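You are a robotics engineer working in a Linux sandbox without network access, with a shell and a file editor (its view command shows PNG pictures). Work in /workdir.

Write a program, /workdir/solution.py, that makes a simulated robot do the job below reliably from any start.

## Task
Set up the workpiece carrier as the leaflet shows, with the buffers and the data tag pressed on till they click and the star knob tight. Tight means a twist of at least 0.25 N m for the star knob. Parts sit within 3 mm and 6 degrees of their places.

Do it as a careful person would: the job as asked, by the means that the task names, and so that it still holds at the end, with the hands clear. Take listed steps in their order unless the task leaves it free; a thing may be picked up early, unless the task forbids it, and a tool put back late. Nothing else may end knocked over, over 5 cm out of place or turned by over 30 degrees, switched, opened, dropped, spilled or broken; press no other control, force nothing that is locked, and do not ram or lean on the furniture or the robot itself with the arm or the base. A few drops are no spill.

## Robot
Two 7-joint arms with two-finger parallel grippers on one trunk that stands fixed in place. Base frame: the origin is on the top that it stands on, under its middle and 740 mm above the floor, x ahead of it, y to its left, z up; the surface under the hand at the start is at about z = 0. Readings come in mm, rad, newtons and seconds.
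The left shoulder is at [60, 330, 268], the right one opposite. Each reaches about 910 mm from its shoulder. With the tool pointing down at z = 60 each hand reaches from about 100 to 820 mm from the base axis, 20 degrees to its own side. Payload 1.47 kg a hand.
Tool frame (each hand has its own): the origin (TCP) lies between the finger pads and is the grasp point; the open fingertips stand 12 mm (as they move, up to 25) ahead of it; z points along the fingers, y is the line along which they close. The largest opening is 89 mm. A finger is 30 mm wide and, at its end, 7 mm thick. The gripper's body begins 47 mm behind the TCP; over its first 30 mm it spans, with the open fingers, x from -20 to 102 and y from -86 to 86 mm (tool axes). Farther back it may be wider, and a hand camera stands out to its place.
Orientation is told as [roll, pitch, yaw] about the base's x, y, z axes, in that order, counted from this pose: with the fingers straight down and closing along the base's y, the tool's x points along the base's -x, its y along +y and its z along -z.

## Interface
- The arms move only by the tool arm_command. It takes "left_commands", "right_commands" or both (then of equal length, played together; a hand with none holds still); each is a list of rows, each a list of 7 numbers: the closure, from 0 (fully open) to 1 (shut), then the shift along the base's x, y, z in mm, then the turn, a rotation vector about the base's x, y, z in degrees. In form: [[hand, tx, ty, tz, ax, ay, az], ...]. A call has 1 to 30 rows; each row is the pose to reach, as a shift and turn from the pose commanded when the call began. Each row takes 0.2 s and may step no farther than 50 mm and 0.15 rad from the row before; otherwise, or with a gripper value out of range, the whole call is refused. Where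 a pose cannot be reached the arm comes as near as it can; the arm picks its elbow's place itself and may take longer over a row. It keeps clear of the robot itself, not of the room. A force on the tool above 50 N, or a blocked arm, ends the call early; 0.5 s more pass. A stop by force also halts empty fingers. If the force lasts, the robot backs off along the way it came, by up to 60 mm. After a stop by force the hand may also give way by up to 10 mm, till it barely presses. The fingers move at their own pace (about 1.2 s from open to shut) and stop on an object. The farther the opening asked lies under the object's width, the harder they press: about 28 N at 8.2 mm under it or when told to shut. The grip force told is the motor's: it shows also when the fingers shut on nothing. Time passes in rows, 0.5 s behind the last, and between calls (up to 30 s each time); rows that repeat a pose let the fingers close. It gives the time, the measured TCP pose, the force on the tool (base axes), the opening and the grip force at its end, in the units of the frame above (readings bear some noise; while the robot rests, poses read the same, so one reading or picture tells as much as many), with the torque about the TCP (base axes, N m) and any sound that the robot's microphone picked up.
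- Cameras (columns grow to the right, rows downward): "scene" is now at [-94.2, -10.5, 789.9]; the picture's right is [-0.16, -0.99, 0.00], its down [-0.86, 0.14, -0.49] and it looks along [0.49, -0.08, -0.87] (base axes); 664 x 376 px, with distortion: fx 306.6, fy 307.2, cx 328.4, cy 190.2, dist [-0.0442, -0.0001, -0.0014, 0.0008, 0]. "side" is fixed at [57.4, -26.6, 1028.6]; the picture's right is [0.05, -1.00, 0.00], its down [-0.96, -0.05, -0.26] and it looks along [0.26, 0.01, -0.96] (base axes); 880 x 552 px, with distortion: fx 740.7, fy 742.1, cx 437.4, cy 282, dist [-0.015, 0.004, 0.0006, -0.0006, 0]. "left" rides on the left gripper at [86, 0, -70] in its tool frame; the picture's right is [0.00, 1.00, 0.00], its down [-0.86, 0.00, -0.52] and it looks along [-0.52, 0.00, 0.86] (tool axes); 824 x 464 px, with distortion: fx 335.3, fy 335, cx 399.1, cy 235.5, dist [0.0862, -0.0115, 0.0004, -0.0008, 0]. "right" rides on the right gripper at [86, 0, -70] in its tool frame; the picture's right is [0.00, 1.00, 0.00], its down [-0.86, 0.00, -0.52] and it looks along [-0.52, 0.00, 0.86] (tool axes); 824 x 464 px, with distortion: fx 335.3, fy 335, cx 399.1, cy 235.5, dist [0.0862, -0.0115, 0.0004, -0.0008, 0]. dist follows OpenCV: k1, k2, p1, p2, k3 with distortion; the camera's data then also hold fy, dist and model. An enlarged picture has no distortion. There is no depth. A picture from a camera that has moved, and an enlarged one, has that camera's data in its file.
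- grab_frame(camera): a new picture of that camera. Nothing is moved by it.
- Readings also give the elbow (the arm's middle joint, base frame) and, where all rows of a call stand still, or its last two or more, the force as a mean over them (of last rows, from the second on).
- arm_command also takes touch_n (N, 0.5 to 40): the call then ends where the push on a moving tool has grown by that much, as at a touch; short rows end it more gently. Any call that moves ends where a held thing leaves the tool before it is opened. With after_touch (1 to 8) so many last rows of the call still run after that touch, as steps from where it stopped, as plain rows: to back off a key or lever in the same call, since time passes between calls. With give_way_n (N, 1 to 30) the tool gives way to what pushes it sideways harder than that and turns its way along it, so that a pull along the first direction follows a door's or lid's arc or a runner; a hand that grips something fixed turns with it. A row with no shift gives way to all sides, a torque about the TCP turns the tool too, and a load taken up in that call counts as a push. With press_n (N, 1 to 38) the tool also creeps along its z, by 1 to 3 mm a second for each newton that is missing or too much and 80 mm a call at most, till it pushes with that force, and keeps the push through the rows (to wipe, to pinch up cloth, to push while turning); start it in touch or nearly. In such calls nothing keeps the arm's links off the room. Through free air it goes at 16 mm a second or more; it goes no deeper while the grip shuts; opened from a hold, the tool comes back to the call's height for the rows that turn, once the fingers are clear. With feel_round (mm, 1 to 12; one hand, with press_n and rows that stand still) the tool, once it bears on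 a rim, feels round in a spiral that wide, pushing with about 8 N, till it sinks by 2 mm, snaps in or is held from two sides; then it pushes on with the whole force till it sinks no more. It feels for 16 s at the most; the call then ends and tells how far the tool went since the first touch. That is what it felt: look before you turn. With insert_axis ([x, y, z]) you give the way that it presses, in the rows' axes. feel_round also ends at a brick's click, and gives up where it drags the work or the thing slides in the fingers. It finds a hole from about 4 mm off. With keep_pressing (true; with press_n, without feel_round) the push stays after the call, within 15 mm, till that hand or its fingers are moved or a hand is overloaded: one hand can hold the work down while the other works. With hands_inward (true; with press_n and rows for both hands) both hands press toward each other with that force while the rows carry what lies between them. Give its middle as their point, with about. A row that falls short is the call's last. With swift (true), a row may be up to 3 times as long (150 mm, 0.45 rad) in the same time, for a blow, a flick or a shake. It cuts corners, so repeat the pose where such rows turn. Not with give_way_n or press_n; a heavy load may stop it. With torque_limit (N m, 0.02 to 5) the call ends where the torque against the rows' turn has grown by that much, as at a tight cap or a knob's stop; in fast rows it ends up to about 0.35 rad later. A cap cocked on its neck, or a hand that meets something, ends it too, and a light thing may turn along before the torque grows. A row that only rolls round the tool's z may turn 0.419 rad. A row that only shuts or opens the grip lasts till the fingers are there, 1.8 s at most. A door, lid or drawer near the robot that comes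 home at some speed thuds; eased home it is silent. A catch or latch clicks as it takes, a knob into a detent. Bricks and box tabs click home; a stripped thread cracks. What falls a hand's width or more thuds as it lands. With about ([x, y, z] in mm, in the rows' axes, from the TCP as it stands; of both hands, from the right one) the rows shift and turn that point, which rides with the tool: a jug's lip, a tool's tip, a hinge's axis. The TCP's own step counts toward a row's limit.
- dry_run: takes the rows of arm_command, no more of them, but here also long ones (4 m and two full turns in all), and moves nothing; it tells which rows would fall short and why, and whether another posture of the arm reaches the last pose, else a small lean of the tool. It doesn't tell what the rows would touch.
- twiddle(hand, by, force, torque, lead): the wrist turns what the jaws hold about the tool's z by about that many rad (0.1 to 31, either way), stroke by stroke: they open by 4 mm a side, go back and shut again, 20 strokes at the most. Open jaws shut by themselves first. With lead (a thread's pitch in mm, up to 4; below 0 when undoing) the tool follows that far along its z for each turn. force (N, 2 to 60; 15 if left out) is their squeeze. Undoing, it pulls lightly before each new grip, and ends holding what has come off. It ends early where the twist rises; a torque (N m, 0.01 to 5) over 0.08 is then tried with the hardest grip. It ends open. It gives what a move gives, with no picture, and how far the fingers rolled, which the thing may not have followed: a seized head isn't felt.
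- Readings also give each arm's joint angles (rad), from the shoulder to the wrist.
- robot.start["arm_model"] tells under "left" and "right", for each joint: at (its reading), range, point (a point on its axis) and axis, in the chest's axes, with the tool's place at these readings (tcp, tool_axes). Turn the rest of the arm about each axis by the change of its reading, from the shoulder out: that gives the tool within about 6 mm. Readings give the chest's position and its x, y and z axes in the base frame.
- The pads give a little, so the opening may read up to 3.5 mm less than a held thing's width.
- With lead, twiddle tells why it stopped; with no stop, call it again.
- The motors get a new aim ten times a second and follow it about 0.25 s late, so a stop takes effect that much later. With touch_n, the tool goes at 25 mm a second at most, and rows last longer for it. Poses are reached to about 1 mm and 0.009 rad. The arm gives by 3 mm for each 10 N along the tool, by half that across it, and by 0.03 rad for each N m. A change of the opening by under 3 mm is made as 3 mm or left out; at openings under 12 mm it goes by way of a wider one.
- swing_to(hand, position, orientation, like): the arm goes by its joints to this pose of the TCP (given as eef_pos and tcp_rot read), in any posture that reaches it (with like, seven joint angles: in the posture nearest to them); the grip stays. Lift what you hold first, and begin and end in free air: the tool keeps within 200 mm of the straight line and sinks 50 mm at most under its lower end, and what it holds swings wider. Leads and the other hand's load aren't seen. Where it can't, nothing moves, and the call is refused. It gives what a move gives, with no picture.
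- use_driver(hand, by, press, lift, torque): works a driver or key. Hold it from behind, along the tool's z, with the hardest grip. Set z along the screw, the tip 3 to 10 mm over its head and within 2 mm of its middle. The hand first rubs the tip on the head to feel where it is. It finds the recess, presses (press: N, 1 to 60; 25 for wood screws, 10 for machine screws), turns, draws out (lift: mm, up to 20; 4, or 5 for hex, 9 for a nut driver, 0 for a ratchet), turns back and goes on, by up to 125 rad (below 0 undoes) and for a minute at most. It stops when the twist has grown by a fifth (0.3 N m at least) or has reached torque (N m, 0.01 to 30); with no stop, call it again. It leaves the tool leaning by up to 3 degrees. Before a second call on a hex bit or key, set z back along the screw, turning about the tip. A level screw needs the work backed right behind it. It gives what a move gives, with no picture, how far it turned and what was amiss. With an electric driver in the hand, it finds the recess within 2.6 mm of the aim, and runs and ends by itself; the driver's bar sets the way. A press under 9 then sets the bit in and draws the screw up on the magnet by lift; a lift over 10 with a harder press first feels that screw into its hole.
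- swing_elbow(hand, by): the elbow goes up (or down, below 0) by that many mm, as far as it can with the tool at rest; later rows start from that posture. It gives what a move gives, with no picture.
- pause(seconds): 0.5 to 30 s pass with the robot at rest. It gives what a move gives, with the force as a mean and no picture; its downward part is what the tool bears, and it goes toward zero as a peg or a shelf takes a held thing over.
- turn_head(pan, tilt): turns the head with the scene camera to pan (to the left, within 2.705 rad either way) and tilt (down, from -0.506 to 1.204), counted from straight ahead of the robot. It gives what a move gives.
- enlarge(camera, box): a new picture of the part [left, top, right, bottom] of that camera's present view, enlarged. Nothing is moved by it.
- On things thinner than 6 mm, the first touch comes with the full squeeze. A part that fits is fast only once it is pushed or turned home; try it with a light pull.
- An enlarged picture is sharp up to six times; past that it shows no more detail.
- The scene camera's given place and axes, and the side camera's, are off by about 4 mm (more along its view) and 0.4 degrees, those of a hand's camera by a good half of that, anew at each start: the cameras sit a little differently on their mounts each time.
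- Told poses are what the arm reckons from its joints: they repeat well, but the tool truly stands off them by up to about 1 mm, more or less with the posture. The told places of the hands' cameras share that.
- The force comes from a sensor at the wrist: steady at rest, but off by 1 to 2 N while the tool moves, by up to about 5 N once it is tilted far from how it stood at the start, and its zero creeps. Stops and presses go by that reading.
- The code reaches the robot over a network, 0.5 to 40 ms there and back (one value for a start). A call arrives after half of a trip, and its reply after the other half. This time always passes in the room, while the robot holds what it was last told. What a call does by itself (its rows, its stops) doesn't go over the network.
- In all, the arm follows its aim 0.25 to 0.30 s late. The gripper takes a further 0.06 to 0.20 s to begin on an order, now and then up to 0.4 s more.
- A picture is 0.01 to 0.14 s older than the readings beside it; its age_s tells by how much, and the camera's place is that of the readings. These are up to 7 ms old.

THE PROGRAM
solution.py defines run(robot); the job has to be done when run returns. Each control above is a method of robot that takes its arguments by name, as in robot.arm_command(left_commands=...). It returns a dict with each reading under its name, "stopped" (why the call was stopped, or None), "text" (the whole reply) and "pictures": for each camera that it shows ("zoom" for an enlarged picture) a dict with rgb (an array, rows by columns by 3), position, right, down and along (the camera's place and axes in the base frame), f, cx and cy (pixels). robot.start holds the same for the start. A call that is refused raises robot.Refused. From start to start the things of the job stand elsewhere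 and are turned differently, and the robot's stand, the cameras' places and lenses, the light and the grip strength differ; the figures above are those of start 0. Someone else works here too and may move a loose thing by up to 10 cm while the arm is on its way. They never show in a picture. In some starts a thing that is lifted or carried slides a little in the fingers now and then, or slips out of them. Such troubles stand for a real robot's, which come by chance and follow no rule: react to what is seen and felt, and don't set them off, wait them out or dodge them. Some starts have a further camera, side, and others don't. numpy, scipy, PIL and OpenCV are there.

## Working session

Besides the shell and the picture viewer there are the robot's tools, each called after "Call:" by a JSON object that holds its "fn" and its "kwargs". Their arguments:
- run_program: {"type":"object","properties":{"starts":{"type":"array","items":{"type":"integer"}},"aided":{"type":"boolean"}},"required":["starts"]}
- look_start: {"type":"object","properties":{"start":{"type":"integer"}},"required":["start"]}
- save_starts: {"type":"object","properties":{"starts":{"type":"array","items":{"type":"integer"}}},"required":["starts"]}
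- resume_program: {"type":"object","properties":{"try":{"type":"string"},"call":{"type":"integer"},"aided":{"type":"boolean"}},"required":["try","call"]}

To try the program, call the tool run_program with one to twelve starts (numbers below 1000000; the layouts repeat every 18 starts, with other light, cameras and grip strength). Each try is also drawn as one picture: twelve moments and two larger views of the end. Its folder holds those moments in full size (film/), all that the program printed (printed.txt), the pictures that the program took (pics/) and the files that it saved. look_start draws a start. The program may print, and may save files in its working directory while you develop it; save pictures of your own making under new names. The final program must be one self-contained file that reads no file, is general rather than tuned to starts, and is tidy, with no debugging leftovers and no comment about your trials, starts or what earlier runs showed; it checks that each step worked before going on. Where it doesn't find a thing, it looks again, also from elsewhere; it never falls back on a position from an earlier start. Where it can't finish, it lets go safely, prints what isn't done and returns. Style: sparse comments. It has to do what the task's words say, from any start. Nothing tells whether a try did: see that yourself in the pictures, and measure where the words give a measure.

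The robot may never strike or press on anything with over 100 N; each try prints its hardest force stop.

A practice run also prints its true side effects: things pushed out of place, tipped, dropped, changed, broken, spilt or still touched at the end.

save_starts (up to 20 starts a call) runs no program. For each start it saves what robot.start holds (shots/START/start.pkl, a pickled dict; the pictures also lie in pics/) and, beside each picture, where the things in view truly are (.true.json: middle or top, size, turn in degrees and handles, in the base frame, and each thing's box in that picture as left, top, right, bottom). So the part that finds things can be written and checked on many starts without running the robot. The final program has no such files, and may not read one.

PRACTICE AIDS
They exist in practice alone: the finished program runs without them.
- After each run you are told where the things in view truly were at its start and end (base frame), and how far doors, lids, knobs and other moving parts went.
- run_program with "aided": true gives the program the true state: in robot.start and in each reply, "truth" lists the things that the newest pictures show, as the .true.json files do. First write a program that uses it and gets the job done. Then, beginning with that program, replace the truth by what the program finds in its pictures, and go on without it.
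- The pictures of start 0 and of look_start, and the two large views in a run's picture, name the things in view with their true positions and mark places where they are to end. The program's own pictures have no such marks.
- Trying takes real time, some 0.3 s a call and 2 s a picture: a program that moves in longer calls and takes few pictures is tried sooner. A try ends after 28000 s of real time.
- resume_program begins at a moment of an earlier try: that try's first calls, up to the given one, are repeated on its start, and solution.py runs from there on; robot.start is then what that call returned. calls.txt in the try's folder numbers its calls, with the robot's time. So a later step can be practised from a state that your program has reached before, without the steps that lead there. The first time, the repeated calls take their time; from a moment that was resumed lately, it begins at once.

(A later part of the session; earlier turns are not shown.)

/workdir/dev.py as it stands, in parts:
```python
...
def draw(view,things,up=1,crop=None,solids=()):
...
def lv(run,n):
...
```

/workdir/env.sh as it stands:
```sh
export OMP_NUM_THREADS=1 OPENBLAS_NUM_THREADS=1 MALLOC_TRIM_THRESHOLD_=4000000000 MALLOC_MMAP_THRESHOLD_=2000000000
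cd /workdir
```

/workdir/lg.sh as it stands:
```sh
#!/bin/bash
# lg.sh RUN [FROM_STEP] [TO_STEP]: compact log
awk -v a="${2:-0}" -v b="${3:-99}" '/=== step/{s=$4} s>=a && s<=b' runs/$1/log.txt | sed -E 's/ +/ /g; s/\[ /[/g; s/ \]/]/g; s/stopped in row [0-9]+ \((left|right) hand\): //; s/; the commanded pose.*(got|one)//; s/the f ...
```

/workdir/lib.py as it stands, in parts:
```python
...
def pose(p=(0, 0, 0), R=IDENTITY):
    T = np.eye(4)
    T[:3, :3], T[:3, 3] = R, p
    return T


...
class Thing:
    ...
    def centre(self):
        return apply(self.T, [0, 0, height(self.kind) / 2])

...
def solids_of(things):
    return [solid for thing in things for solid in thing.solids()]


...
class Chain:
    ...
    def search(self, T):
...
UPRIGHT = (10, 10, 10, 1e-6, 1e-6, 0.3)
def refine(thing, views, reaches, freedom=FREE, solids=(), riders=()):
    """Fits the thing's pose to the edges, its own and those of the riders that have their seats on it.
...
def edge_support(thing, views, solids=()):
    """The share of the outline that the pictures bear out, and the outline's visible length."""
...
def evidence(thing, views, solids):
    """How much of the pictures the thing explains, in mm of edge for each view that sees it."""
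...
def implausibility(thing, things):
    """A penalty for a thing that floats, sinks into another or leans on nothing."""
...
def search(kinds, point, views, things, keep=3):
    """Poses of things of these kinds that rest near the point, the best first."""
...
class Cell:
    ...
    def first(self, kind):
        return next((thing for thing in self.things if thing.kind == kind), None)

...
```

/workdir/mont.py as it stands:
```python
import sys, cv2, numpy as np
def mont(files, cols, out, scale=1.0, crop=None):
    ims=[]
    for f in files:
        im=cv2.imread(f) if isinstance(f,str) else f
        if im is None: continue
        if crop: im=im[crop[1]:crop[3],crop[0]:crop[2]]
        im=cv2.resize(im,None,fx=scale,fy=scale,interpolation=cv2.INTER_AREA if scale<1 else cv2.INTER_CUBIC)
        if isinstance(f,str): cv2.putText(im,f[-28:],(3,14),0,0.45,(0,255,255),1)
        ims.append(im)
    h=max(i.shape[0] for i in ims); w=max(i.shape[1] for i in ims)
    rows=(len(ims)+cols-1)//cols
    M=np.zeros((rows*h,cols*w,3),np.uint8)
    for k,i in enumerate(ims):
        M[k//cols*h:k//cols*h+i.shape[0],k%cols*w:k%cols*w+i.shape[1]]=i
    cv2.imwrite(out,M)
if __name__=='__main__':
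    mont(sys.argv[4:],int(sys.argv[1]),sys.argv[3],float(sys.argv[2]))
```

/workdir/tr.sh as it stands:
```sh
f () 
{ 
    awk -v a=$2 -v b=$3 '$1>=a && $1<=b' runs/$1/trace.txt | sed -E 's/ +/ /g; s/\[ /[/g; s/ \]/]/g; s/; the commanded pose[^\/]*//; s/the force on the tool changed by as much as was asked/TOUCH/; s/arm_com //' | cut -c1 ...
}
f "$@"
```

```bash
cd /workdir && cat src/h_*.py
```

```text
# ---------------------------------------------------------------- the job

# The leaflet's steps: the part and its seat on the carrier.
STEPS = ([('buffer', (*at, PLATE_TOP)) for at in STUDS] + [('tag', (*TAG_PEG, PLATE_TOP))]
         + [('bush', (*at, 6)) for at in BUSH_HOLES]
         + [('thin pin', (*BUSH_HOLES[0], 11)), ('thick pin', (*BUSH_HOLES[1], 11))]
         + [('nest', (0, 0, 41)), ('washer', (0, 0, 57)), ('knob', (0, 0, 65))])
# How high above its seat a part meets its post or hole, and how low it has to get to count as threaded on.
MEETS = {'buffer': 15, 'tag': 9, 'bush': 14, 'thin pin': 18, 'thick pin': 18, 'nest': 36, 'washer': 20, 'knob': 12}
ENTERED = {'buffer': 8, 'tag': 4, 'bush': 4, 'thin pin': 6, 'thick pin': 6, 'nest': 4, 'washer': 6, 'knob': 10.3}
HOVER = 18
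PUSH_FITS = ('buffer', 'tag')
PRESS_N = 36
KNOB_TORQUE = 0.4
THREAD_PITCH = 1.25


def pick(cell, thing, plan, path, views):
    hand = plan.hand
    if not hand.follow(path):
        raise Trouble(f'the {hand.name} hand fell short')
    view = cell.close_up(hand, thing.centre, 1.3 if thing.kind == 'nest' else 2.5)
    solids, before = cell.solids(but=thing), thing.T
    alone = refine(Thing(thing.kind, before), [view], (3, 2, 1), (2, 2, 0.5, 0.01, 0.01, 0.03), solids)
    share, length = edge_support(alone, [view], solids)
    log('pregrasp', view.n, round(share, 2), round(length), alone.centre - thing.centre) #DEV
    log_views('pregrasp', [view], [alone], thing.centre) #DEV
    if share < 0.3 and length > 30:
        raise Trouble(f'the {thing.kind} has moved')
    settle(thing, views + [view], solids)
    goal = shifted(plan.pick, thing.centre - apply(before, UP * height(thing.kind) / 2))
    hand.move(backed(goal, 22))
    stopped = hand.shift(goal[:3, 3] - hand.T[:3, 3], step=4, touch_n=7)
    log('  down', goal[:3, 3] - hand.T[:3, 3], bool(stopped), thing.centre, round(thing.tilt)) #DEV
    if (goal[:3, 3] - hand.T[:3, 3]) @ goal[:3, 2] > 2.5:
        raise Trouble(f'the fingers met something beside the {thing.kind}')
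    if stopped:
        hand.shift(-goal[:3, 2])
    hand.set_opening(plan.grip.width - 9)
    log('  shut', hand.gap, plan.grip.width, hand.reading('wrist_force')) #DEV
    if not -5 < hand.gap - plan.grip.width < 3:
        raise Trouble(f'the {thing.kind} is not between the fingers')
    hand.held, hand.origin = thing, hand.T
    hand.grip = inverse(plan.grip.T @ pose(apply(inverse(goal), hand.T[:3, 3]) * [1, 0, 1]))
    if hand.shift(UP * 30, step=5, touch_n=15) or not hand.holds():
        raise Trouble(f'the {thing.kind} did not come along')


def let_go(hand, opening):
    if hand.held:
        hand.held.T, hand.held.squeeze = hand.T @ hand.grip, 1.0
    hand.set_opening(opening)
    hand.held = None
    hand.shift(-APPROACH * hand.T[:3, 2])


def carry(hand, goal, then):
    if not hand.go(goal, then):
        raise Trouble(f'there is no way to carry the {hand.held.kind}')
    if not hand.holds():
        raise Trouble(f'the {hand.held.kind} slipped out')


def set_down(hand, place):
    carry(hand, shifted(place, UP * 30), [place])
    stopped = hand.shift(-UP * 22, step=5, touch_n=5)
    if not stopped:
        stopped = hand.shift(place[:3, 3] - hand.T[:3, 3] - UP, step=1.2, touch_n=3)
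    log('set down', place[:3, 3] - hand.T[:3, 3], bool(stopped), hand.reading('wrist_force')) #DEV
    let_go(hand, hand.gap + 11)


def track_carrier(cell, view, covers):
    """The carrier's pose as this view shows it, with the view's own error in height and slant."""
    known = cell.first('carrier').T
    carrier = refine(Thing('carrier', known), [view], (5, 3.5, 2.5, 1.5, 1, 0.8), (1.5, 1.5, 0.7, 0.0015, 0.0015, 0.01),
                     covers, cell.fitted())
    riders = [Thing(thing.kind, carrier.T @ thing.seat) for thing in cell.fitted()]
    share, length = edge_support(carrier, [view], covers + solids_of(riders))
    log('carrier', view.n, round(share, 2), round(length), carrier.T[:3, 3] - known[:3, 3], round(heading(carrier.T) - heading(known), 2)) #DEV
    if share < 0.45 * length / (length + 10):
        raise Trouble('the carrier has moved')
    cell.move_carrier(pose(carrier.T[:3, 3] * [1, 1, 0], turn_z(heading(carrier.T))))
    return carrier.T


def measure_held(hand, view):
    """Finds the part between the fingers, where it may have slid or turned."""
    part, options = hand.held, []
    spin = 0.004 if part.kind in PLATES else 0.1
    for slid, tilt, freedom in [(0, 0, 0.004)] + [(slid, tilt, 0.15) for slid in (0, 6) for tilt in (0, -10, 10)]:
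        option = Thing(part.kind, shifted(hand.T, -UP * slid) @ pose(R=turn_y(tilt)) @ hand.grip)
        option.squeeze = min((hand.gap + 0.8) / 38, 1) if part.kind == 'buffer' else 1
        refine(option, [view], (5, 3, 2, 1.3, 0.8), (2, 0.7, 2, 0.002, freedom, spin))
        options.append((edge_support(option, [view])[0] - 0.07 * bool(options), option))
    share, best = max(options, key=lambda option: option[0])
    log('in hand', round(share, 2), np.array([o[0] for o in options]), (inverse(hand.T) @ best.T - hand.grip)[:3, 3], round(best.tilt, 1)) #DEV
    if share < 0.35:
        raise Trouble(f'the {part.kind} has shifted in the fingers')
    part.T, part.squeeze, hand.grip = best.T, best.squeeze, inverse(hand.T) @ best.T


def aim(cell, hand, seat):
    """Measures the held part and the carrier in one picture; gives the tool's pose with the part in its seat."""
    part = hand.held
    view = cell.close_up(hand, apply(hand.T @ hand.grip, UP * height(part.kind) / 2), 1.3)
    measure_held(hand, view)
    home = track_carrier(cell, view, part.solids()) @ seat
    log_views('aim', [view], [part, Thing('carrier', home @ inverse(seat))]) #DEV
    if part.kind in PROFILES:
        home = pose(home[:3, 3], turn_onto(part.axis, UP) @ part.T[:3, :3])
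    return home @ inverse(hand.grip)


def lower(hand, goal):
    """Lowers the held part till it bears; gives the height that is left to the goal."""
    stopped = hand.shift(UP * (goal[2, 3] - hand.T[2, 3] - 1.5), step=1.6, touch_n=6)
    log('  lower', hand.T[:3, 3] - goal[:3, 3], bool(stopped)) #DEV
    if not hand.holds():
        raise Trouble(f'the {hand.held.kind} slipped out')
    return hand.T[2, 3] - goal[2, 3]


def press(hand, force, **options):
    hand.command(hand.rows([hand.T] * 8), press_n=force, insert_axis=[0, 0, -1], **options)


def insert(cell, hand, seat):
    kind = hand.held.kind
    for _ in range(3):
        hover, goal = hand.T, aim(cell, hand, seat)
        above = shifted(goal, UP * (MEETS[kind] + 4))
        hand.move(above)
        if norm(above[:2, 3] - hand.T[:2, 3]) > 0.4:
            hand.move(above)
        left = lower(hand, goal)
        for _ in range(2):
            if left > ENTERED[kind]:
                press(hand, 12, feel_round=3)
                log('  feel', hand.T[:3, 3] - goal[:3, 3], cell.reply['stopped']) #DEV
                left = lower(hand, goal)
        if left <= ENTERED[kind]:
            return
        if hand.shift(UP * (hover[2, 3] - hand.T[2, 3]), step=4, touch_n=15):
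            break
    raise Trouble(f'the {kind} does not go into its seat')


def screw_on(cell, hand):
    """Turns the knob till the twist has risen; tells whether it has."""
    for _ in range(6):
        reply = cell.call('twiddle', hand=hand.name, by=31, force=25, torque=KNOB_TORQUE, lead=THREAD_PITCH)
        log('  twiddle', hand.T[:3, 3], reply['stopped']) #DEV
        hand.opening, hand.held = hand.gap, None
        if reply['stopped']:
            return 'torque asked' in reply['stopped']
    return False


def check_seat(cell, hand, thing, seat):
    point = apply(cell.first('carrier').T @ seat, UP * height(thing.kind))
    steep = angle_between((hand.T @ CAMERA)[:3, 3] - point, UP) < 18
    view = steep and cell.look(hand, point, 1.6) or cell.close_up(hand, point, 1.3)
    thing.seat, solids = None, cell.solids(but=thing)
    home = track_carrier(cell, view, thing.solids()) @ seat
    options = [refine(Thing(thing.kind, home @ pose(R=turn_z(spin))), [view], (3, 2, 1.2, 0.8), (0.1, 0.1, 5, 0.001, 0.001, 0.3), solids)
               for spin in ((0, 15, 30, 45) if thing.kind == 'knob' else (0,))]
    share, seen = max(((edge_support(option, [view], solids)[0], option) for option in options), key=lambda pair: pair[0])
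    log('seat', thing.kind, round(share, 2), seen.T[:3, 3] - home[:3, 3], round(seen.tilt, 1)) #DEV
    log_views('seat', [view], [seen, cell.first('carrier')]) #DEV
    if share < 0.42 or abs(seen.T[2, 3] - home[2, 3]) > 2.5:
        raise Trouble(f'the {thing.kind} is not in its seat')
    thing.seat, thing.T = seat, cell.first('carrier').T @ seat


def fit(cell, plan, seat):
    hand, thing = plan.hand, plan.hand.held
    carry(hand, shifted(plan.place, UP * (MEETS[thing.kind] + HOVER)), [plan.place])
    insert(cell, hand, seat)
    if thing.kind == 'knob':
        cell.fast = screw_on(cell, hand)
        thing.T = cell.first('carrier').T @ seat
    let_go(hand, max(hand.opening, hand.gap + 6, plan.grip.width + 6))
    check_seat(cell, hand, thing, seat)


def fasten(cell, thing):
    """Presses or screws home, with an empty hand, a part that sits on its post."""
    room = Room(cell.solids(but=thing))
    opening, reach = (56, fingertip(40) - 11) if thing.kind == 'knob' else (0, fingertip(0) + 3)
    poses = [pose(thing.T[:3, 3] + UP * (height(thing.kind) + reach), tool(yaw, lean)) for yaw in range(0, 360, 30)
             for lean in ((0,) if thing.kind == 'knob' else (0, -15, 15))]
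    options = [(hand.effort(T) + tightness(T, [opening], room) + 8 * abs(T[2, 0]), hand, T) for hand in cell.hands for T in poses]
    for cost, hand, T in sorted(options, key=lambda option: option[0])[:8]:
        cell.use(hand)
        hand.opening = opening
        if np.isfinite(cost) and hand.go(shifted(T, UP * 40), [T]):
            hand.set_opening(opening)
            known, seat = cell.first('carrier').T, thing.seat
            track_carrier(cell, cell.close_up(hand, thing.centre, 1.3), [])
            hand.move(shifted(cell.first('carrier').T @ inverse(known) @ T, UP * 12))
            hand.shift(-UP * 12, step=2, touch_n=6)
            if thing.kind == 'knob':
                cell.fast = screw_on(cell, hand)
            else:
                press(hand, PRESS_N)
                if not cell.fast:
                    hand.shift(-UP * 20, step=1.5, touch_n=40)
            log('  fasten', hand.T[:3, 3] - T[:3, 3], cell.fast) #DEV
            hand.shift(UP * APPROACH)
            hand.set_opening(70)
            return check_seat(cell, hand, thing, seat)
    raise Trouble(f'the {thing.kind} is out of reach')


def shove(cell, thing):
    for hand, T, travel in shoves(cell, thing)[:12]:
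        cell.use(hand)
        hand.opening = 0
        log('shove', hand.name, T[:3, 3], T[:3, 2], travel) #DEV
        if hand.go(backed(T, APPROACH), [T, shifted(T, travel)]):
            hand.set_opening(0)
            hand.move(backed(T, 22))
            if hand.shift(T[:3, 3] - hand.T[:3, 3], step=4, touch_n=7):
                raise Trouble(f'the fingers met something beside the {thing.kind}')
            hand.shift(travel, step=5, touch_n=8)
            thing.T = shifted(thing.T, (hand.T[:3, 3] - T[:3, 3]) * [1, 1, 0])
            hand.shift(-3 * unit(travel))
            return let_go(hand, 0)
    raise Trouble(f'the {thing.kind} cannot be grasped')


def handle(cell, thing, seat):
    """Takes the thing to its seat, or one stage nearer to upright."""
    views = cell.inspect(thing)
    for plan in itertools.islice(plans(cell, thing, cell.first('carrier').T @ seat), 25):
        cell.use(plan.hand)
        plan.hand.opening = plan.opening
        path = plan.hand.route(backed(plan.pick, APPROACH), [plan.pick, shifted(plan.pick, UP * 30)])
        log('plan', plan.hand.name, round(plan.cost, 2), 'b', plan.grip.lean, 'w', plan.grip.width, round(plan.opening - plan.grip.width), 'final' * plan.final, 'NOPATH' * (not path), plan.pick[:3, 2], plan.place[:3, 3].round(), plan.place[:3, 2]) #DEV
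        if path:
            cell.tried.append(plan.pick)
            pick(cell, thing, plan, path, views)
            if plan.final:
                return fit(cell, plan, seat)
            set_down(plan.hand, plan.place)
            thing.set_down = True
            return cell.tried.pop()
    shove(cell, thing)


def recover(cell):
    """Puts back what a hand still holds and takes the hands clear."""
    for hand in cell.hands:
        try:
            if hand.held and hand.holds():
                set_down(hand, hand.origin)
        except Trouble:
            if hand.holds():
                hand.shift(-UP * 140, step=5, touch_n=4)
        if hand.held or hand.T[2, 3] < 110:
            let_go(hand, hand.gap + 10)


def choose(cell, kind, seat):
    """The part for this seat: one that already sits there, or else the easiest loose one."""
    loose = [thing for thing in cell.things if thing.kind == kind and thing.seat is None]
    for thing in loose:
        offset = apply(inverse(cell.first('carrier').T @ seat), thing.T[:3, 3])
        if thing.tilt < 12 and norm(offset[:2]) < 3.5 and offset[2] < ENTERED[kind] + 1:
            thing.seat = seat
            return thing
    if not loose:
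        raise Trouble(f'no {kind} is in sight')
    return min(loose, key=lambda thing: thing.tilt // 10 * 1000 - thing.score)


def do_step(cell, kind, seat):
    cell.fast, cell.tried, cell.ruled_out = False, [], []
    thing, troubles, stale = None, 0, not cell.things
    for _ in range(16):
        try:
            if stale:
                cell.survey(troubles)
                log_things(cell) #DEV
                stale = False
            if thing is None or thing.seat is None:
                thing = choose(cell, kind, seat)
            if thing.seat is None:
                handle(cell, thing, seat)
            if thing.seat is not None and kind in (*PUSH_FITS, 'knob') and not cell.fast:
                fasten(cell, thing)
                if not cell.fast:
                    raise Trouble(f'the {kind} is not fast yet')
            if thing.seat is not None:
                return True
        except Trouble as trouble:
            print(f'{trouble}; looking again')
            log('TROUBLE', trouble) #DEV
            recover(cell)
            troubles, stale = troubles + 1, True
            if troubles > 3:
                break
    return False


def run(robot):
    cell = Cell(robot)
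    log_start(cell) #DEV
    for hand in cell.hands:
        hand.move(pose([min(hand.T[0, 3], 400), hand.T[1, 3], 380], hand.T[:3, :3]))
    for number, (kind, at) in enumerate(STEPS):
        log('=== step', number, kind); log_step(cell, number) #DEV
        if not do_step(cell, kind, pose(at)):
            print('not done:', ', '.join(kind for kind, _ in STEPS[number:]))
            break
    for hand in cell.hands:
        hand.park()
```

```bash
cd /workdir && W=260 ./lg.sh 012_start36 10 | tail -30; echo ------; W=260 ./lg.sh 012_start68 5 | grep -v -E "carrier|in hand|lower|pregrasp|down|shut" | tail -70
```

```text
 596.7 === step 10 washer
 606.8 inspect washer [312.91 219.35 17.13] [77, 78] [('washer', 7, 19), ('washer', 7, 19), ('washer', 16, 15), ('washer', 16, 15)]
 606.8 TROUBLE the washer is not where it was seen
 640.2 things carrier 364,-41,9 t0 s47; board B 369,-285,11 t0 s94; board A 371,221,5 t0 s60; leaflet 523,-94,132 t0 s0; knob 463,178,24 t1 s76
 640.2 TROUBLE no washer is in sight
 692.9 things carrier 364,-41,9 t0 s46; board B 369,-284,12 t0 s94; board A 371,221,5 t0 s60; leaflet 522,-94,132 t0 s0; knob 462,177,24 t0 s67; washer 470,-242,39 t81 s9
 723.2 inspect washer [470.81 -242.85 39.99] [87, 88] [('washer', 78, -4), ('washer', 79, -9), ('washer', 80, -17), ('washer', 77, -25)]
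 723.2 TROUBLE the washer is not where it was seen
 759.5 things carrier 364,-41,9 t0 s46; board B 369,-285,11 t0 s94; board A 370,221,5 t0 s61; leaflet 522,-96,132 t0 s0; knob 462,176,26 t2 s88; washer 540,103,16 t76 s20
 791.5 inspect washer [540.3 103.1 16.7] [93, 94] [('thin pin', 85, 13), ('thin pin', 97, 7), ('washer', 68, 3), ('thin pin', 81, 1)]
 791.5 TROUBLE the washer is not where it was seen
------
 358.0 === step 5 bush
 369.2 inspect bush [442.27 -157.78 12.24] [44, 45] [('bush', 179, 104), ('bush', 180, 103), ('bush', 178, 94), ('bush', 174, 67)]
 369.2 plan right 19.08 b 160 w 17.7 10 [-0.26 0.22 -0.94] [404. -404. 32.] [-0. 0.82 -0.57]
 437.2 inspect bush [404.24 -379.8 17.27] [47, 48] [('bush', 89, 98), ('bush', 56, -4), ('tag', 62, -5), ('bush', 145, -7)]
 437.2 plan right 11.75 b 60 w 27.6 10 [0.08 -0.49 -0.87] [404. -398. 32.] [-0. 0.82 -0.57]
 468.5 inspect bush [404.52 -379.7 12.21] [50, 51] [('bush', 0, 89), ('bush', 0, 88), ('bush', 1, 88), ('bush', 43, 35)]
 468.5 plan right 2.74 b 0 w 27.6 10 final [0. 0. -1.] [233. 100. 47.] [0. 0. -1.]
 481.4 TROUBLE right hand the held thing left the tool
 555.2 inspect bush [297.6 568.74 13.05] [57, 58] [('bush', 83, -45), ('tag', 65, -48), ('bush', 86, -50), ('bush', 53, -51)]
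 555.2 TROUBLE the bush is not where it was seen
 619.5 inspect bush [382.68 -283.16 12.44] [63, 64] [('bush', 180, 117), ('bush', 180, 116), ('bush', 180, 115), ('bush', 176, 84)]
 619.5 plan right 18.98 b 160 w 17.7 10 [-0.34 0.03 -0.94] [404. -401. 36.] [-0. 0.82 -0.57]
 659.5 inspect bush [404.41 -381.33 16.61] [66, 67] [('bush', 89, 98), ('bush', 89, 97), ('bush', 99, 25), ('bush', 54, -3)]
 659.5 plan right 11.72 b 60 w 27.6 10 [-0.13 -0.48 -0.87] [404. -398. 32.] [-0. 0.82 -0.57]
 691.0 inspect bush [403.76 -380.1 11.71] [69, 70] [('bush', 0, 93), ('bush', 0, 93), ('bush', 43, 35), ('bush', 20, 32)]
 691.0 plan right 2.81 b 0 w 27.6 10 final [0. 0. -1.] [233. 99. 47.] [-0. 0. -1.]
 713.7 seat bush 0.87 [-0.12 -0.04 -0.57] 0.1
 713.7 === step 6 bush
 713.7 TROUBLE no bush is in sight
 786.5 inspect bush [282.41 601.48 14.25] [78, 79] [('bush', 7, -46), ('bush', 67, -58), ('tag', 63, -59), ('tag', 95, -62)]
 786.5 TROUBLE the bush is not where it was seen
 817.9 TROUBLE no bush is in sight
 916.3 inspect bush [96.77 -134.41 8.92] [88, 89] [('bush', 180, 115), ('bush', 180, 115), ('bush', 180, 115), ('bush', 175, 79)]
 916.3 plan right 20.73 b 160 w 17.7 10 [-0.12 -0.32 -0.94] [404. -404. 32.] [-0. 0.82 -0.57]
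 964.3 inspect bush [403.69 -380.65 16.19] [91, 92] [('bush', 89, 117), ('tag', 89, 20), ('tag', 87, 14), ('bush', 47, 7)]
 964.3 plan right 11.25 b 60 w 27.6 10 [0.05 -0.48 -0.87] [404. -395. 30.] [-0. 0.82 -0.57]
 998.0 inspect bush [403.78 -379.15 11.73] [94, 95] [('bush', 0, 98), ('bush', 0, 97), ('bush', 0, 96), ('bush', 2, 93)]
 998.0 plan right 2.44 b 0 w 27.6 10 final [0. -0. -1.] [235. 27. 47.] [0. 0. -1.]
1020.0 seat bush 0.86 [-0.09 0.11 -0.64] 0.1
1020.0 === step 7 thin pin
1024.1 inspect thin pin [213.13 -70.55 27.42] [99, 100] [('thin pin', 0, 70), ('thin pin', 0, 69), ('thin pin', 180, 29), ('washer', 55, 0)]
1024.1 plan right 1.67 b 0 w 11.8 10 final [0. -0. -1.] [234. 99. 69.] [0. 0. -1.]
1045.8 seat thin pin 0.72 [-0.14 0.12 -0.77] 0.1
1045.8 === step 8 thick pin
1052.9 inspect thick pin [201.55 -367.68 10.79] [104, 105] [('thick pin', 91, 102), ('thick pin', 91, 100), ('thick pin', 90, 20), ('thick pin', 3, -7)]
1052.9 plan right 17.27 b 90 w 21.8 10 [-0.31 0.06 -0.95] [404. -377. 34.] [-0. 0. -1.]
1092.1 inspect thick pin [404.36 -379.97 11.77] [107, 108] [('thick pin', 91, 105), ('thick pin', 91, 105), ('thick pin', 90, 25), ('thick pin', 91, 21)]
1092.1 plan right 7.74 b -30 w 15.7 10 final [-0.02 0.87 -0.49] [244. 13. 68.] [-0.26 0.43 -0.87]
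1124.4 seat thick pin 0.76 [0.1 0.09 -0.75] 0.0
1124.4 === step 9 nest
1130.8 inspect nest [330.62 -208.33 37.53] [112, 113] [('nest', 0, 66), ('nest', 0, 50)]
1130.8 plan right 2.59 b -10 w 48 10 final [-0.02 -0.17 -0.98] [235. 66. 66.] [0. -0.17 -0.98]
1154.1 seat nest 0.87 [-0.09 0.08 0.31] 0.2
1154.1 === step 10 washer
1163.5 inspect washer [294.12 227.37 8.57] [117, 118] [('washer', 23, 63), ('washer', 23, 63), ('washer', 23, 63), ('washer', 23, 63)]
1163.5 plan left 2.19 b 0 w 31.4 10 final [-0.01 0.39 -0.92] [234. 63. 83.] [0. 0. -1.]
1186.0 seat washer 0.64 [0.36 0.07 -0.07] 0.1
1186.0 === step 11 knob
1191.1 inspect knob [185.39 227.84 15.86] [122, 123] [('knob', 63, 77), ('knob', 63, 77), ('knob', 63, 77), ('knob', 59, 58)]
1209.7 plan right 18.01 b 50 w 38.5 10 [-0.56 0.3 -0.77] [404. -399. 34.] [-0. 0.71 -0.71]
1223.8 TROUBLE right hand the held thing left the tool
1281.6 inspect knob [272.35 88.44 33.63] [129, 130] [('knob', 180, 128), ('knob', 180, 128), ('knob', 180, 127), ('knob', 179, 117)]
1295.6 plan right 23.92 b 180 w 18.4 10 [-0. 0. -1.] [404. -371. 41.] [-0. 0. -1.]
1319.0 inspect knob [402.98 -379.16 18.49] [132, 133] [('knob', 180, 139), ('knob', 180, 139), ('knob', 177, 30), ('knob', 169, 26)]
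1319.0 plan right 17.62 b 150 w 18.4 10 [-0.35 0.35 -0.87] [404. -406. 37.] [-0. 0.71 -0.71]
1368.7 inspect knob [404.25 -379.49 23.7] [135, 136] [('knob', 57, -37), ('knob', 63, -39), ('knob', 63, -41), ('knob', 54, -42)]
1368.7 TROUBLE the knob is not where it was seen
1404.9 inspect knob [379.92 -411.22 14.52] [] [('knob', 55, 0)]
1404.9 TROUBLE the knob is not where it was seen
1471.1 inspect knob [324.11 619.25 15.3] [145, 146] [('knob', 51, -27), ('knob', 52, -32), ('knob', 45, -38), ('knob', 45, -38)]
1471.1 TROUBLE the knob is not where it was seen
```

```bash
cd /workdir && . ./env.sh && cat > t16.py <<'EOF'
from dev import *
vs=[lv('012_start36',n) for n in (77,78)]
w=vs[0].first('washer'); print(w.centre,w.tilt,w.score)
ims=[draw(v,[],1,(w.centre,60)) for v in vs]
cv2.imwrite('v/a.png',np.hstack([cv2.resize(i,(600,600)) for i in ims]))
EOF
timeout 100 python3 t16.py; ls runs/012_start36 | head -20; grep -i washer runs/012_start36/*.txt | head -5
```

```text
[312.91 219.35  17.13] 21.47690463962664 17.497278432096742
calls.txt
film
film.png
log.txt
o009_inspect_buffer.jpg
o010_inspect_buffer.jpg
o011_pregrasp_buffer.jpg
o012_aim_buffer.jpg
o013_seat_buffer.jpg
o015_seat_buffer.jpg
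o016_inspect_buffer.jpg
o017_inspect_buffer.jpg
o018_pregrasp_buffer.jpg
o019_aim_buffer.jpg
o020_seat_buffer.jpg
o022_seat_buffer.jpg
o023_inspect_buffer.jpg
o024_inspect_buffer.jpg
o025_pregrasp_buffer.jpg
o026_aim_buffer.jpg
runs/012_start36/log.txt:  78.5    things nest 434,-285,38 t0 s82; carrier 361,-40,10 t0 s79; board B 369,-285,11 t0 s63; board A 371,220,5 t0 s51; leaflet 524,-97,132 t0 s0; knob 462,176,26 t0 s126; tag 369,129,19 t3 s94; bush 364,-224,21 t2 s59; bush 363,-345,21 t1 s51; buffer 446,109,16 t24 s118; buffer 297,313,22 t1 s106; buffer 371,301,22 t0 s105; thick pin 266,-126,10 t89 s86; buffer 260,112,17 t154 s81; thin pin 246,-248,26 t1 s60; washer 311,220,15 t1 s43
runs/012_start36/log.txt: 287.6    things nest 435,-285,36 t0 s92; carrier 364,-41,9 t0 s75; board B 370,-285,11 t0 s76; board A 371,219,5 t0 s60; leaflet 524,-96,132 t0 s0; knob 465,176,24 t1 s80; tag 371,128,17 t3 s67; bush 367,-225,22 t3 s47; bush 364,-345,19 t2 s47; buffer 163,84,14 t2 s85; thick pin 268,-128,12 t89 s50; thin pin 246,-248,24 t1 s58; washer 312,219,17 t21 s17
runs/012_start36/log.txt: 596.7 === step 10 washer
runs/012_start36/log.txt: 606.8 inspect washer [312.91 219.35  17.13] [77, 78] [('washer', 7, 19), ('washer', 7, 19), ('washer', 16, 15), ('washer', 16, 15)]
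runs/012_start36/log.txt: 606.8 TROUBLE the washer is not where it was seen
```

View /workdir/v/a.png

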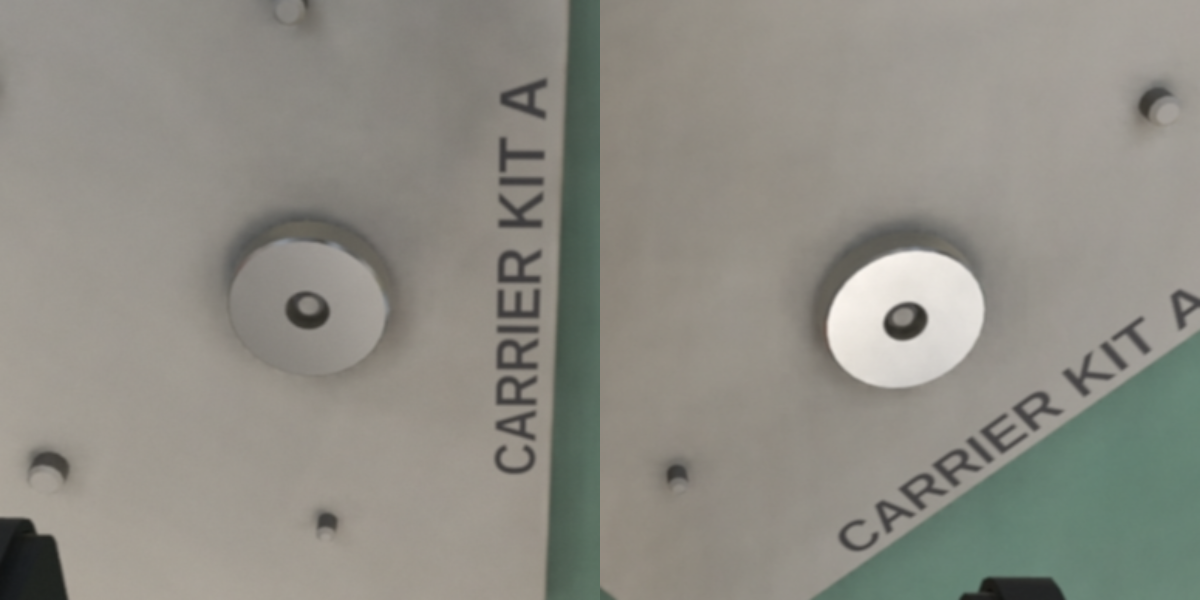

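```bash
cd /workdir && . ./env.sh && cat > t16.py <<'EOF'
from dev import *
vs=[lv('012_start36',n) for n in (77,78)]
w=vs[0].first('washer'); others=[t for t in vs[0].things if t is not w]
opts=search(['washer'],w.centre,vs,others,4)
for o in opts:
    print(o.centre,round(o.tilt,1),round(o.score,1),[np.round(edge_support(o,[v],solids_of(others)),2) for v in vs],implausibility(o,others))
o=opts[0]
ims=[draw(v,[o],2,(w.centre,30)) for v in vs]
s=Thing('washer',pose([*o.centre[:2],12])); refine(s,vs,(3,2,1.5,1),UPRIGHT); print(s.centre,evidence(s,vs,[]),[np.round(edge_support(s,[v],solids_of(others)),2) for v in vs],implausibility(s,others))
ims+=[draw(v,[s],2,(w.centre,30)) for v in vs]
ims=[cv2.resize(i,(500,500)) for i in ims]
cv2.imwrite('v/a.png',np.vstack([np.hstack(ims[:2]),np.hstack(ims[2:])]))
EOF
timeout 100 python3 t16.py
```

```text
[310.59 220.74  16.07] 7.4 18.7 [array([  0.35, 127.5 ]), array([  0.57, 117.  ])] 0
[310.59 220.74  16.09] 7.1 18.7 [array([  0.34, 127.5 ]), array([  0.57, 117.  ])] 0
[311.7  221.65  17.67] 15.6 14.8 [array([  0.4, 150. ]), array([  0.4, 139.5])] 0
[311.37 219.71  23.04] 19.4 -8.5 [array([  0.29, 150.  ]), array([  0.46, 150.  ])] 20
[310.6  220.84  16.96] 16.43964696326241 [array([  0.24, 150.  ]), array([  0.58, 150.  ])] 0
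```

View /workdir/v/a.png

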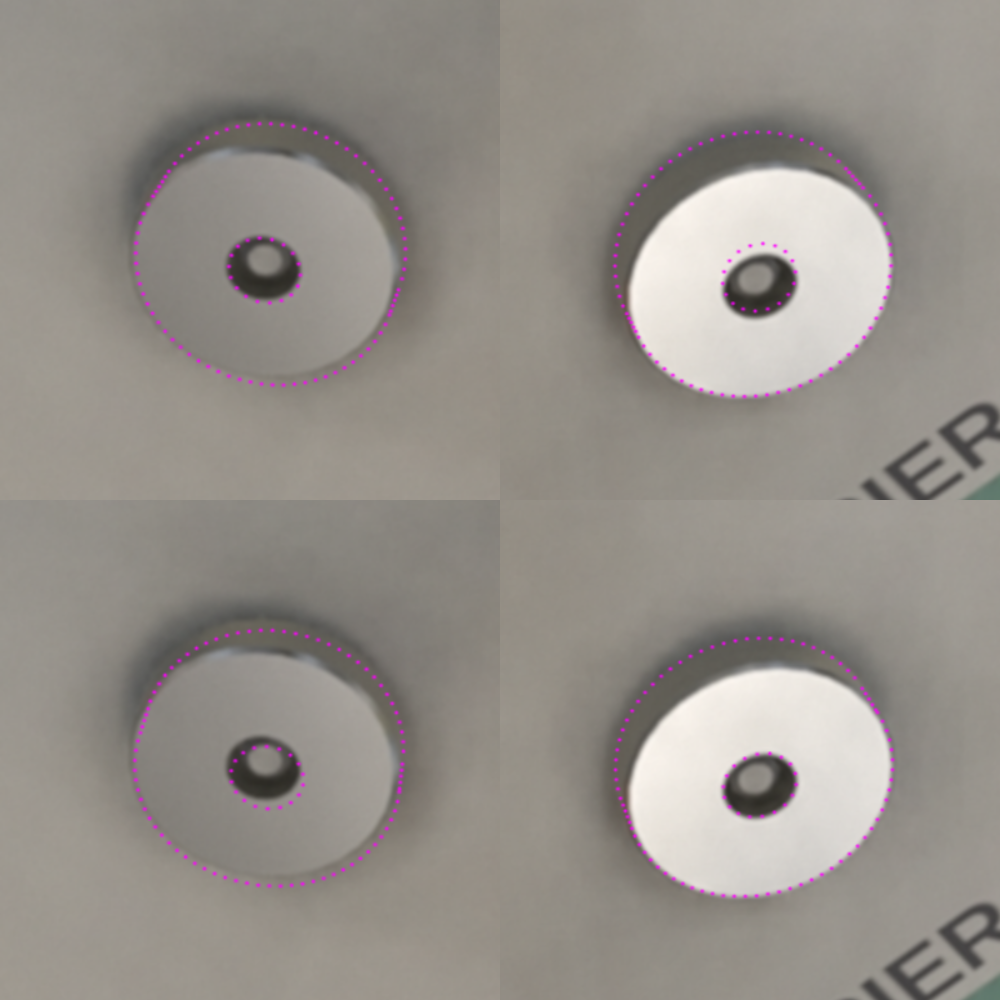

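```bash
cd /workdir && . ./env.sh && W=400 ./lg.sh 012_start68 0 | grep things | cut -c1-420; ./tr.sh 012_start68 1345 1412 | cut -c1-250; cat > t16.py <<'EOF'
from dev import *
ims=[]
for n in (134,135,136):
    v=lv('012_start68',n); ims.append(cv2.resize(draw(v,[v.first('knob')]),(660,372)))
for n in (137,138,139,140):
    v=lv('012_start68',n); ims.append(cv2.resize(draw(v,[]),(660,372)))
ims.append(ims[0]*0)
cv2.imwrite('v/a.png',np.vstack([np.hstack(ims[i:i+2]) for i in range(0,8,2)]))
EOF
timeout 100 python3 t16.py
```

```text
 77.7 things nest 330,-207,38 t0 s64; carrier 233,65,9 t0 s55; board B 266,-200,12 t0 s61; board A 252,336,5 t0 s50; leaflet 420,102,132 t0 s0; knob 186,227,17 t64 s130; tag 287,344,19 t3 s111; bush 442,-157,12 t178 s79; bush 98,-133,11 t179 s71; buffer 213,368,22 t0 s137; buffer 354,425,22 t0 s133; buffer 373,362,18 t28 s124; buffer 348,296,22 t0 s121; thick pin 201,-366,11 t91 s102; thin pin 213
 518.5 things nest 330,-208,38 t0 s87; carrier 233,62,9 t0 s70; board B 266,-201,12 t0 s92; board A 251,336,5 t0 s63; leaflet 421,102,132 t0 s0; knob 184,228,14 t61 s78; bush 382,-281,11 t178 s42; bush 297,568,13 t82 s4; thick pin 201,-367,12 t91 s98; thin pin 212,-70,26 t0 s66; washer 294,226,8 t22 s46
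 585.7 things nest 330,-208,37 t0 s87; carrier 233,62,9 t0 s68; board B 265,-201,11 t0 s92; board A 251,336,5 t0 s64; leaflet 421,104,132 t0 s0; knob 185,227,17 t63 s104; bush 382,-283,12 t171 s62; thick pin 200,-367,9 t91 s96; thin pin 212,-70,26 t0 s73; washer 294,227,11 t21 s43
 752.7 things nest 330,-208,38 t0 s88; carrier 233,61,9 t0 s64; board B 266,-201,12 t0 s92; board A 251,336,5 t0 s63; leaflet 421,102,132 t0 s0; knob 184,228,14 t61 s79; bush 282,601,14 t83 s0; thick pin 201,-367,12 t90 s103; thin pin 212,-70,27 t1 s61; washer 294,226,8 t21 s43
 817.9 things nest 330,-208,36 t0 s87; carrier 233,63,9 t0 s63; board B 265,-200,11 t0 s93; board A 251,336,5 t0 s64; leaflet 420,104,132 t0 s0; knob 185,227,16 t62 s95; thick pin 200,-367,7 t90 s98; thin pin 212,-70,26 t0 s66; washer 293,227,9 t16 s41
 879.9 things nest 330,-208,37 t0 s91; carrier 233,62,9 t0 s64; board B 266,-201,11 t0 s92; board A 251,336,5 t0 s64; leaflet 421,103,132 t0 s0; knob 185,227,15 t63 s115; bush 96,-134,8 t178 s69; thick pin 201,-367,10 t91 s77; thin pin 213,-70,27 t0 s50; washer 294,227,8 t20 s46
1261.3 things carrier 233,62,9 t0 s50; board B 266,-201,12 t0 s94; board A 251,336,6 t0 s67; leaflet 421,102,132 t0 s0; knob 272,88,33 t179 s94
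1404.9 things carrier 230,61,10 t0 s40; board B 254,329,12 t0 s38; board A 512,207,6 t0 s29; leaflet 123,-226,132 t0 s0; knob 379,-411,14 t55 s134
1447.0 things carrier 231,61,9 t0 s49; board B 265,-201,11 t0 s94; board A 251,336,5 t0 s66; leaflet 421,103,132 t0 s0; knob 324,619,15 t52 s15
1347.7 r 11 {} [428.9 -397.7 91.6] F [-0.1 -0.2 0.4] gap 29.6 q [-2.4 -0.5 2. 2.1 0.6 1.4 0.] 
1348.6 r 1 {} [416.8 -386.4 63.4] F [-0.1 -0.2 0.2] gap 29.6 q [-2.4 -0.5 2.1 2.2 0.7 1.3 -0.] 
1350.4 r 6 {'touch_n': 7} [409.9 -378. 44.9] F [-0.1 -0.2 0.3] gap 29.6 q [-2.4 -0.6 2.1 2.2 0.7 1.3 -0.] 
1351.5 r 1 {} [409.9 -378. 44.8] F [0. 0. 0.] gap 18.8 q [-2.4 -0.6 2.1 2.2 0.7 1.3 -0.] 
1353.5 r 7 {'touch_n': 15} [409.6 -378. 74.8] F [-0.1 -0.2 -0.2] gap 18.8 q [-2.4 -0.5 2. 2.2 0.6 1.3 0.] 
1358.3 r 21 {} [404.5 -405.3 67.1] F [-0.1 -0.3 0.] gap 18.8 q [-2.8 -0.4 2.2 2.3 0.9 1.4 -2.7] 
1359.1 r 1 {} [404.1 -405.5 67.4] F [-0.2 -0.2 0.] gap 18.8 q [-2.8 -0.4 2.2 2.3 0.9 1.4 -2.8] 
1360.7 r 5 {'touch_n': 5} [404.3 -406.3 45.1] F [-0.2 -0.3 0.1] gap 18.8 q [-2.8 -0.5 2.2 2.3 1. 1.4 -2.9] 
1362.9 r 8 {'touch_n': 3} [404.3 -406.2 38.7] F [-0.1 -0.1 0.4] gap 18.8 q [-2.9 -0.5 2.3 2.3 1. 1.4 -2.9] stopped in row 8 (right hand): TOUCH
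1363.9 r 1 {} [404.2 -406.2 38.6] F [-0.3 -0.5 0.4] gap 30.0 q [-2.9 -0.5 2.3 2.3 1. 1.4 -2.9] 
1365.1 r 3 {} [403.2 -444.8 77.9] F [-0.3 -0.1 0.4] gap 30.0 q [-2.9 -0.5 2.2 2.2 0.9 1.5 -2.9] 
1366.8 r 4 {} [440.5 -509.2 139.6] F [0. -0.2 0.] gap 30.0 q [-3.1 -0.8 2. 1.8 1. 2. -2.9] 
1368.7 r 5 {} [269.1 -451.4 144.7] F [-0.1 -0.3 0.4] gap 30.0 q [-2. -0.6 1. 2.6 0.7 1.6 -3.] 
1375.2 r 20 {} [300.8 -469.4 340.1] F [-0.2 -0.1 0.3] gap 30.0 q [-2.2 -1.4 0.7 2.2 0.8 2.1 -1.1] 
1377.4 l 8 {} [329.1 169.4 384.8] F [0.1 0.8 -0.6] gap 37.6 q [0. -0.9 0.4 2.4 0.2 1.3 0.3] 
1382.3 l 21 {} [308.1 328.4 388.4] F [0.5 0.5 -0.5] gap 37.6 q [-0.8 -0.8 0.4 2.2 0.3 1.8 1.9] 
1384.3 l 7 {} [299.5 379.3 390.2] F [0.5 0.6 -0.5] gap 37.6 q [-1.1 -0.8 0.5 2.1 0.3 1.9 2.5] 
1389.3 l 21 {} [300.2 470.8 340.1] F [0.5 0.8 -0.6] gap 37.6 q [-0.4 -0.7 -0.1 2.3 -0.1 1.5 0.1] 
1392.3 r 8 {} [330. -170.5 385.] F [-0.1 -0.3 0.3] gap 30.0 q [-1.7 -1.8 0.3 2.2 1.2 2.4 -0.7] 
1398.0 r 21 {} [307.8 -327.6 388.7] F [-0.1 -0.2 0.2] gap 30.0 q [-2.5 -1.6 0.3 2. 0.7 2.7 0.5] 
1400.0 r 7 {} [299.7 -380. 389.7] F [-0.2 -0.2 0.1] gap 30.0 q [-2.6 -1.6 0.4 1.9 0.6 2.7 1.1] 
1404.9 r 21 {} [300.2 -469.3 340.] F [-0.1 -0.3 0.4] gap 30.0 q [-1.9 -1.2 0.7 2.2 0.7 1.9 -0.8] 
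```

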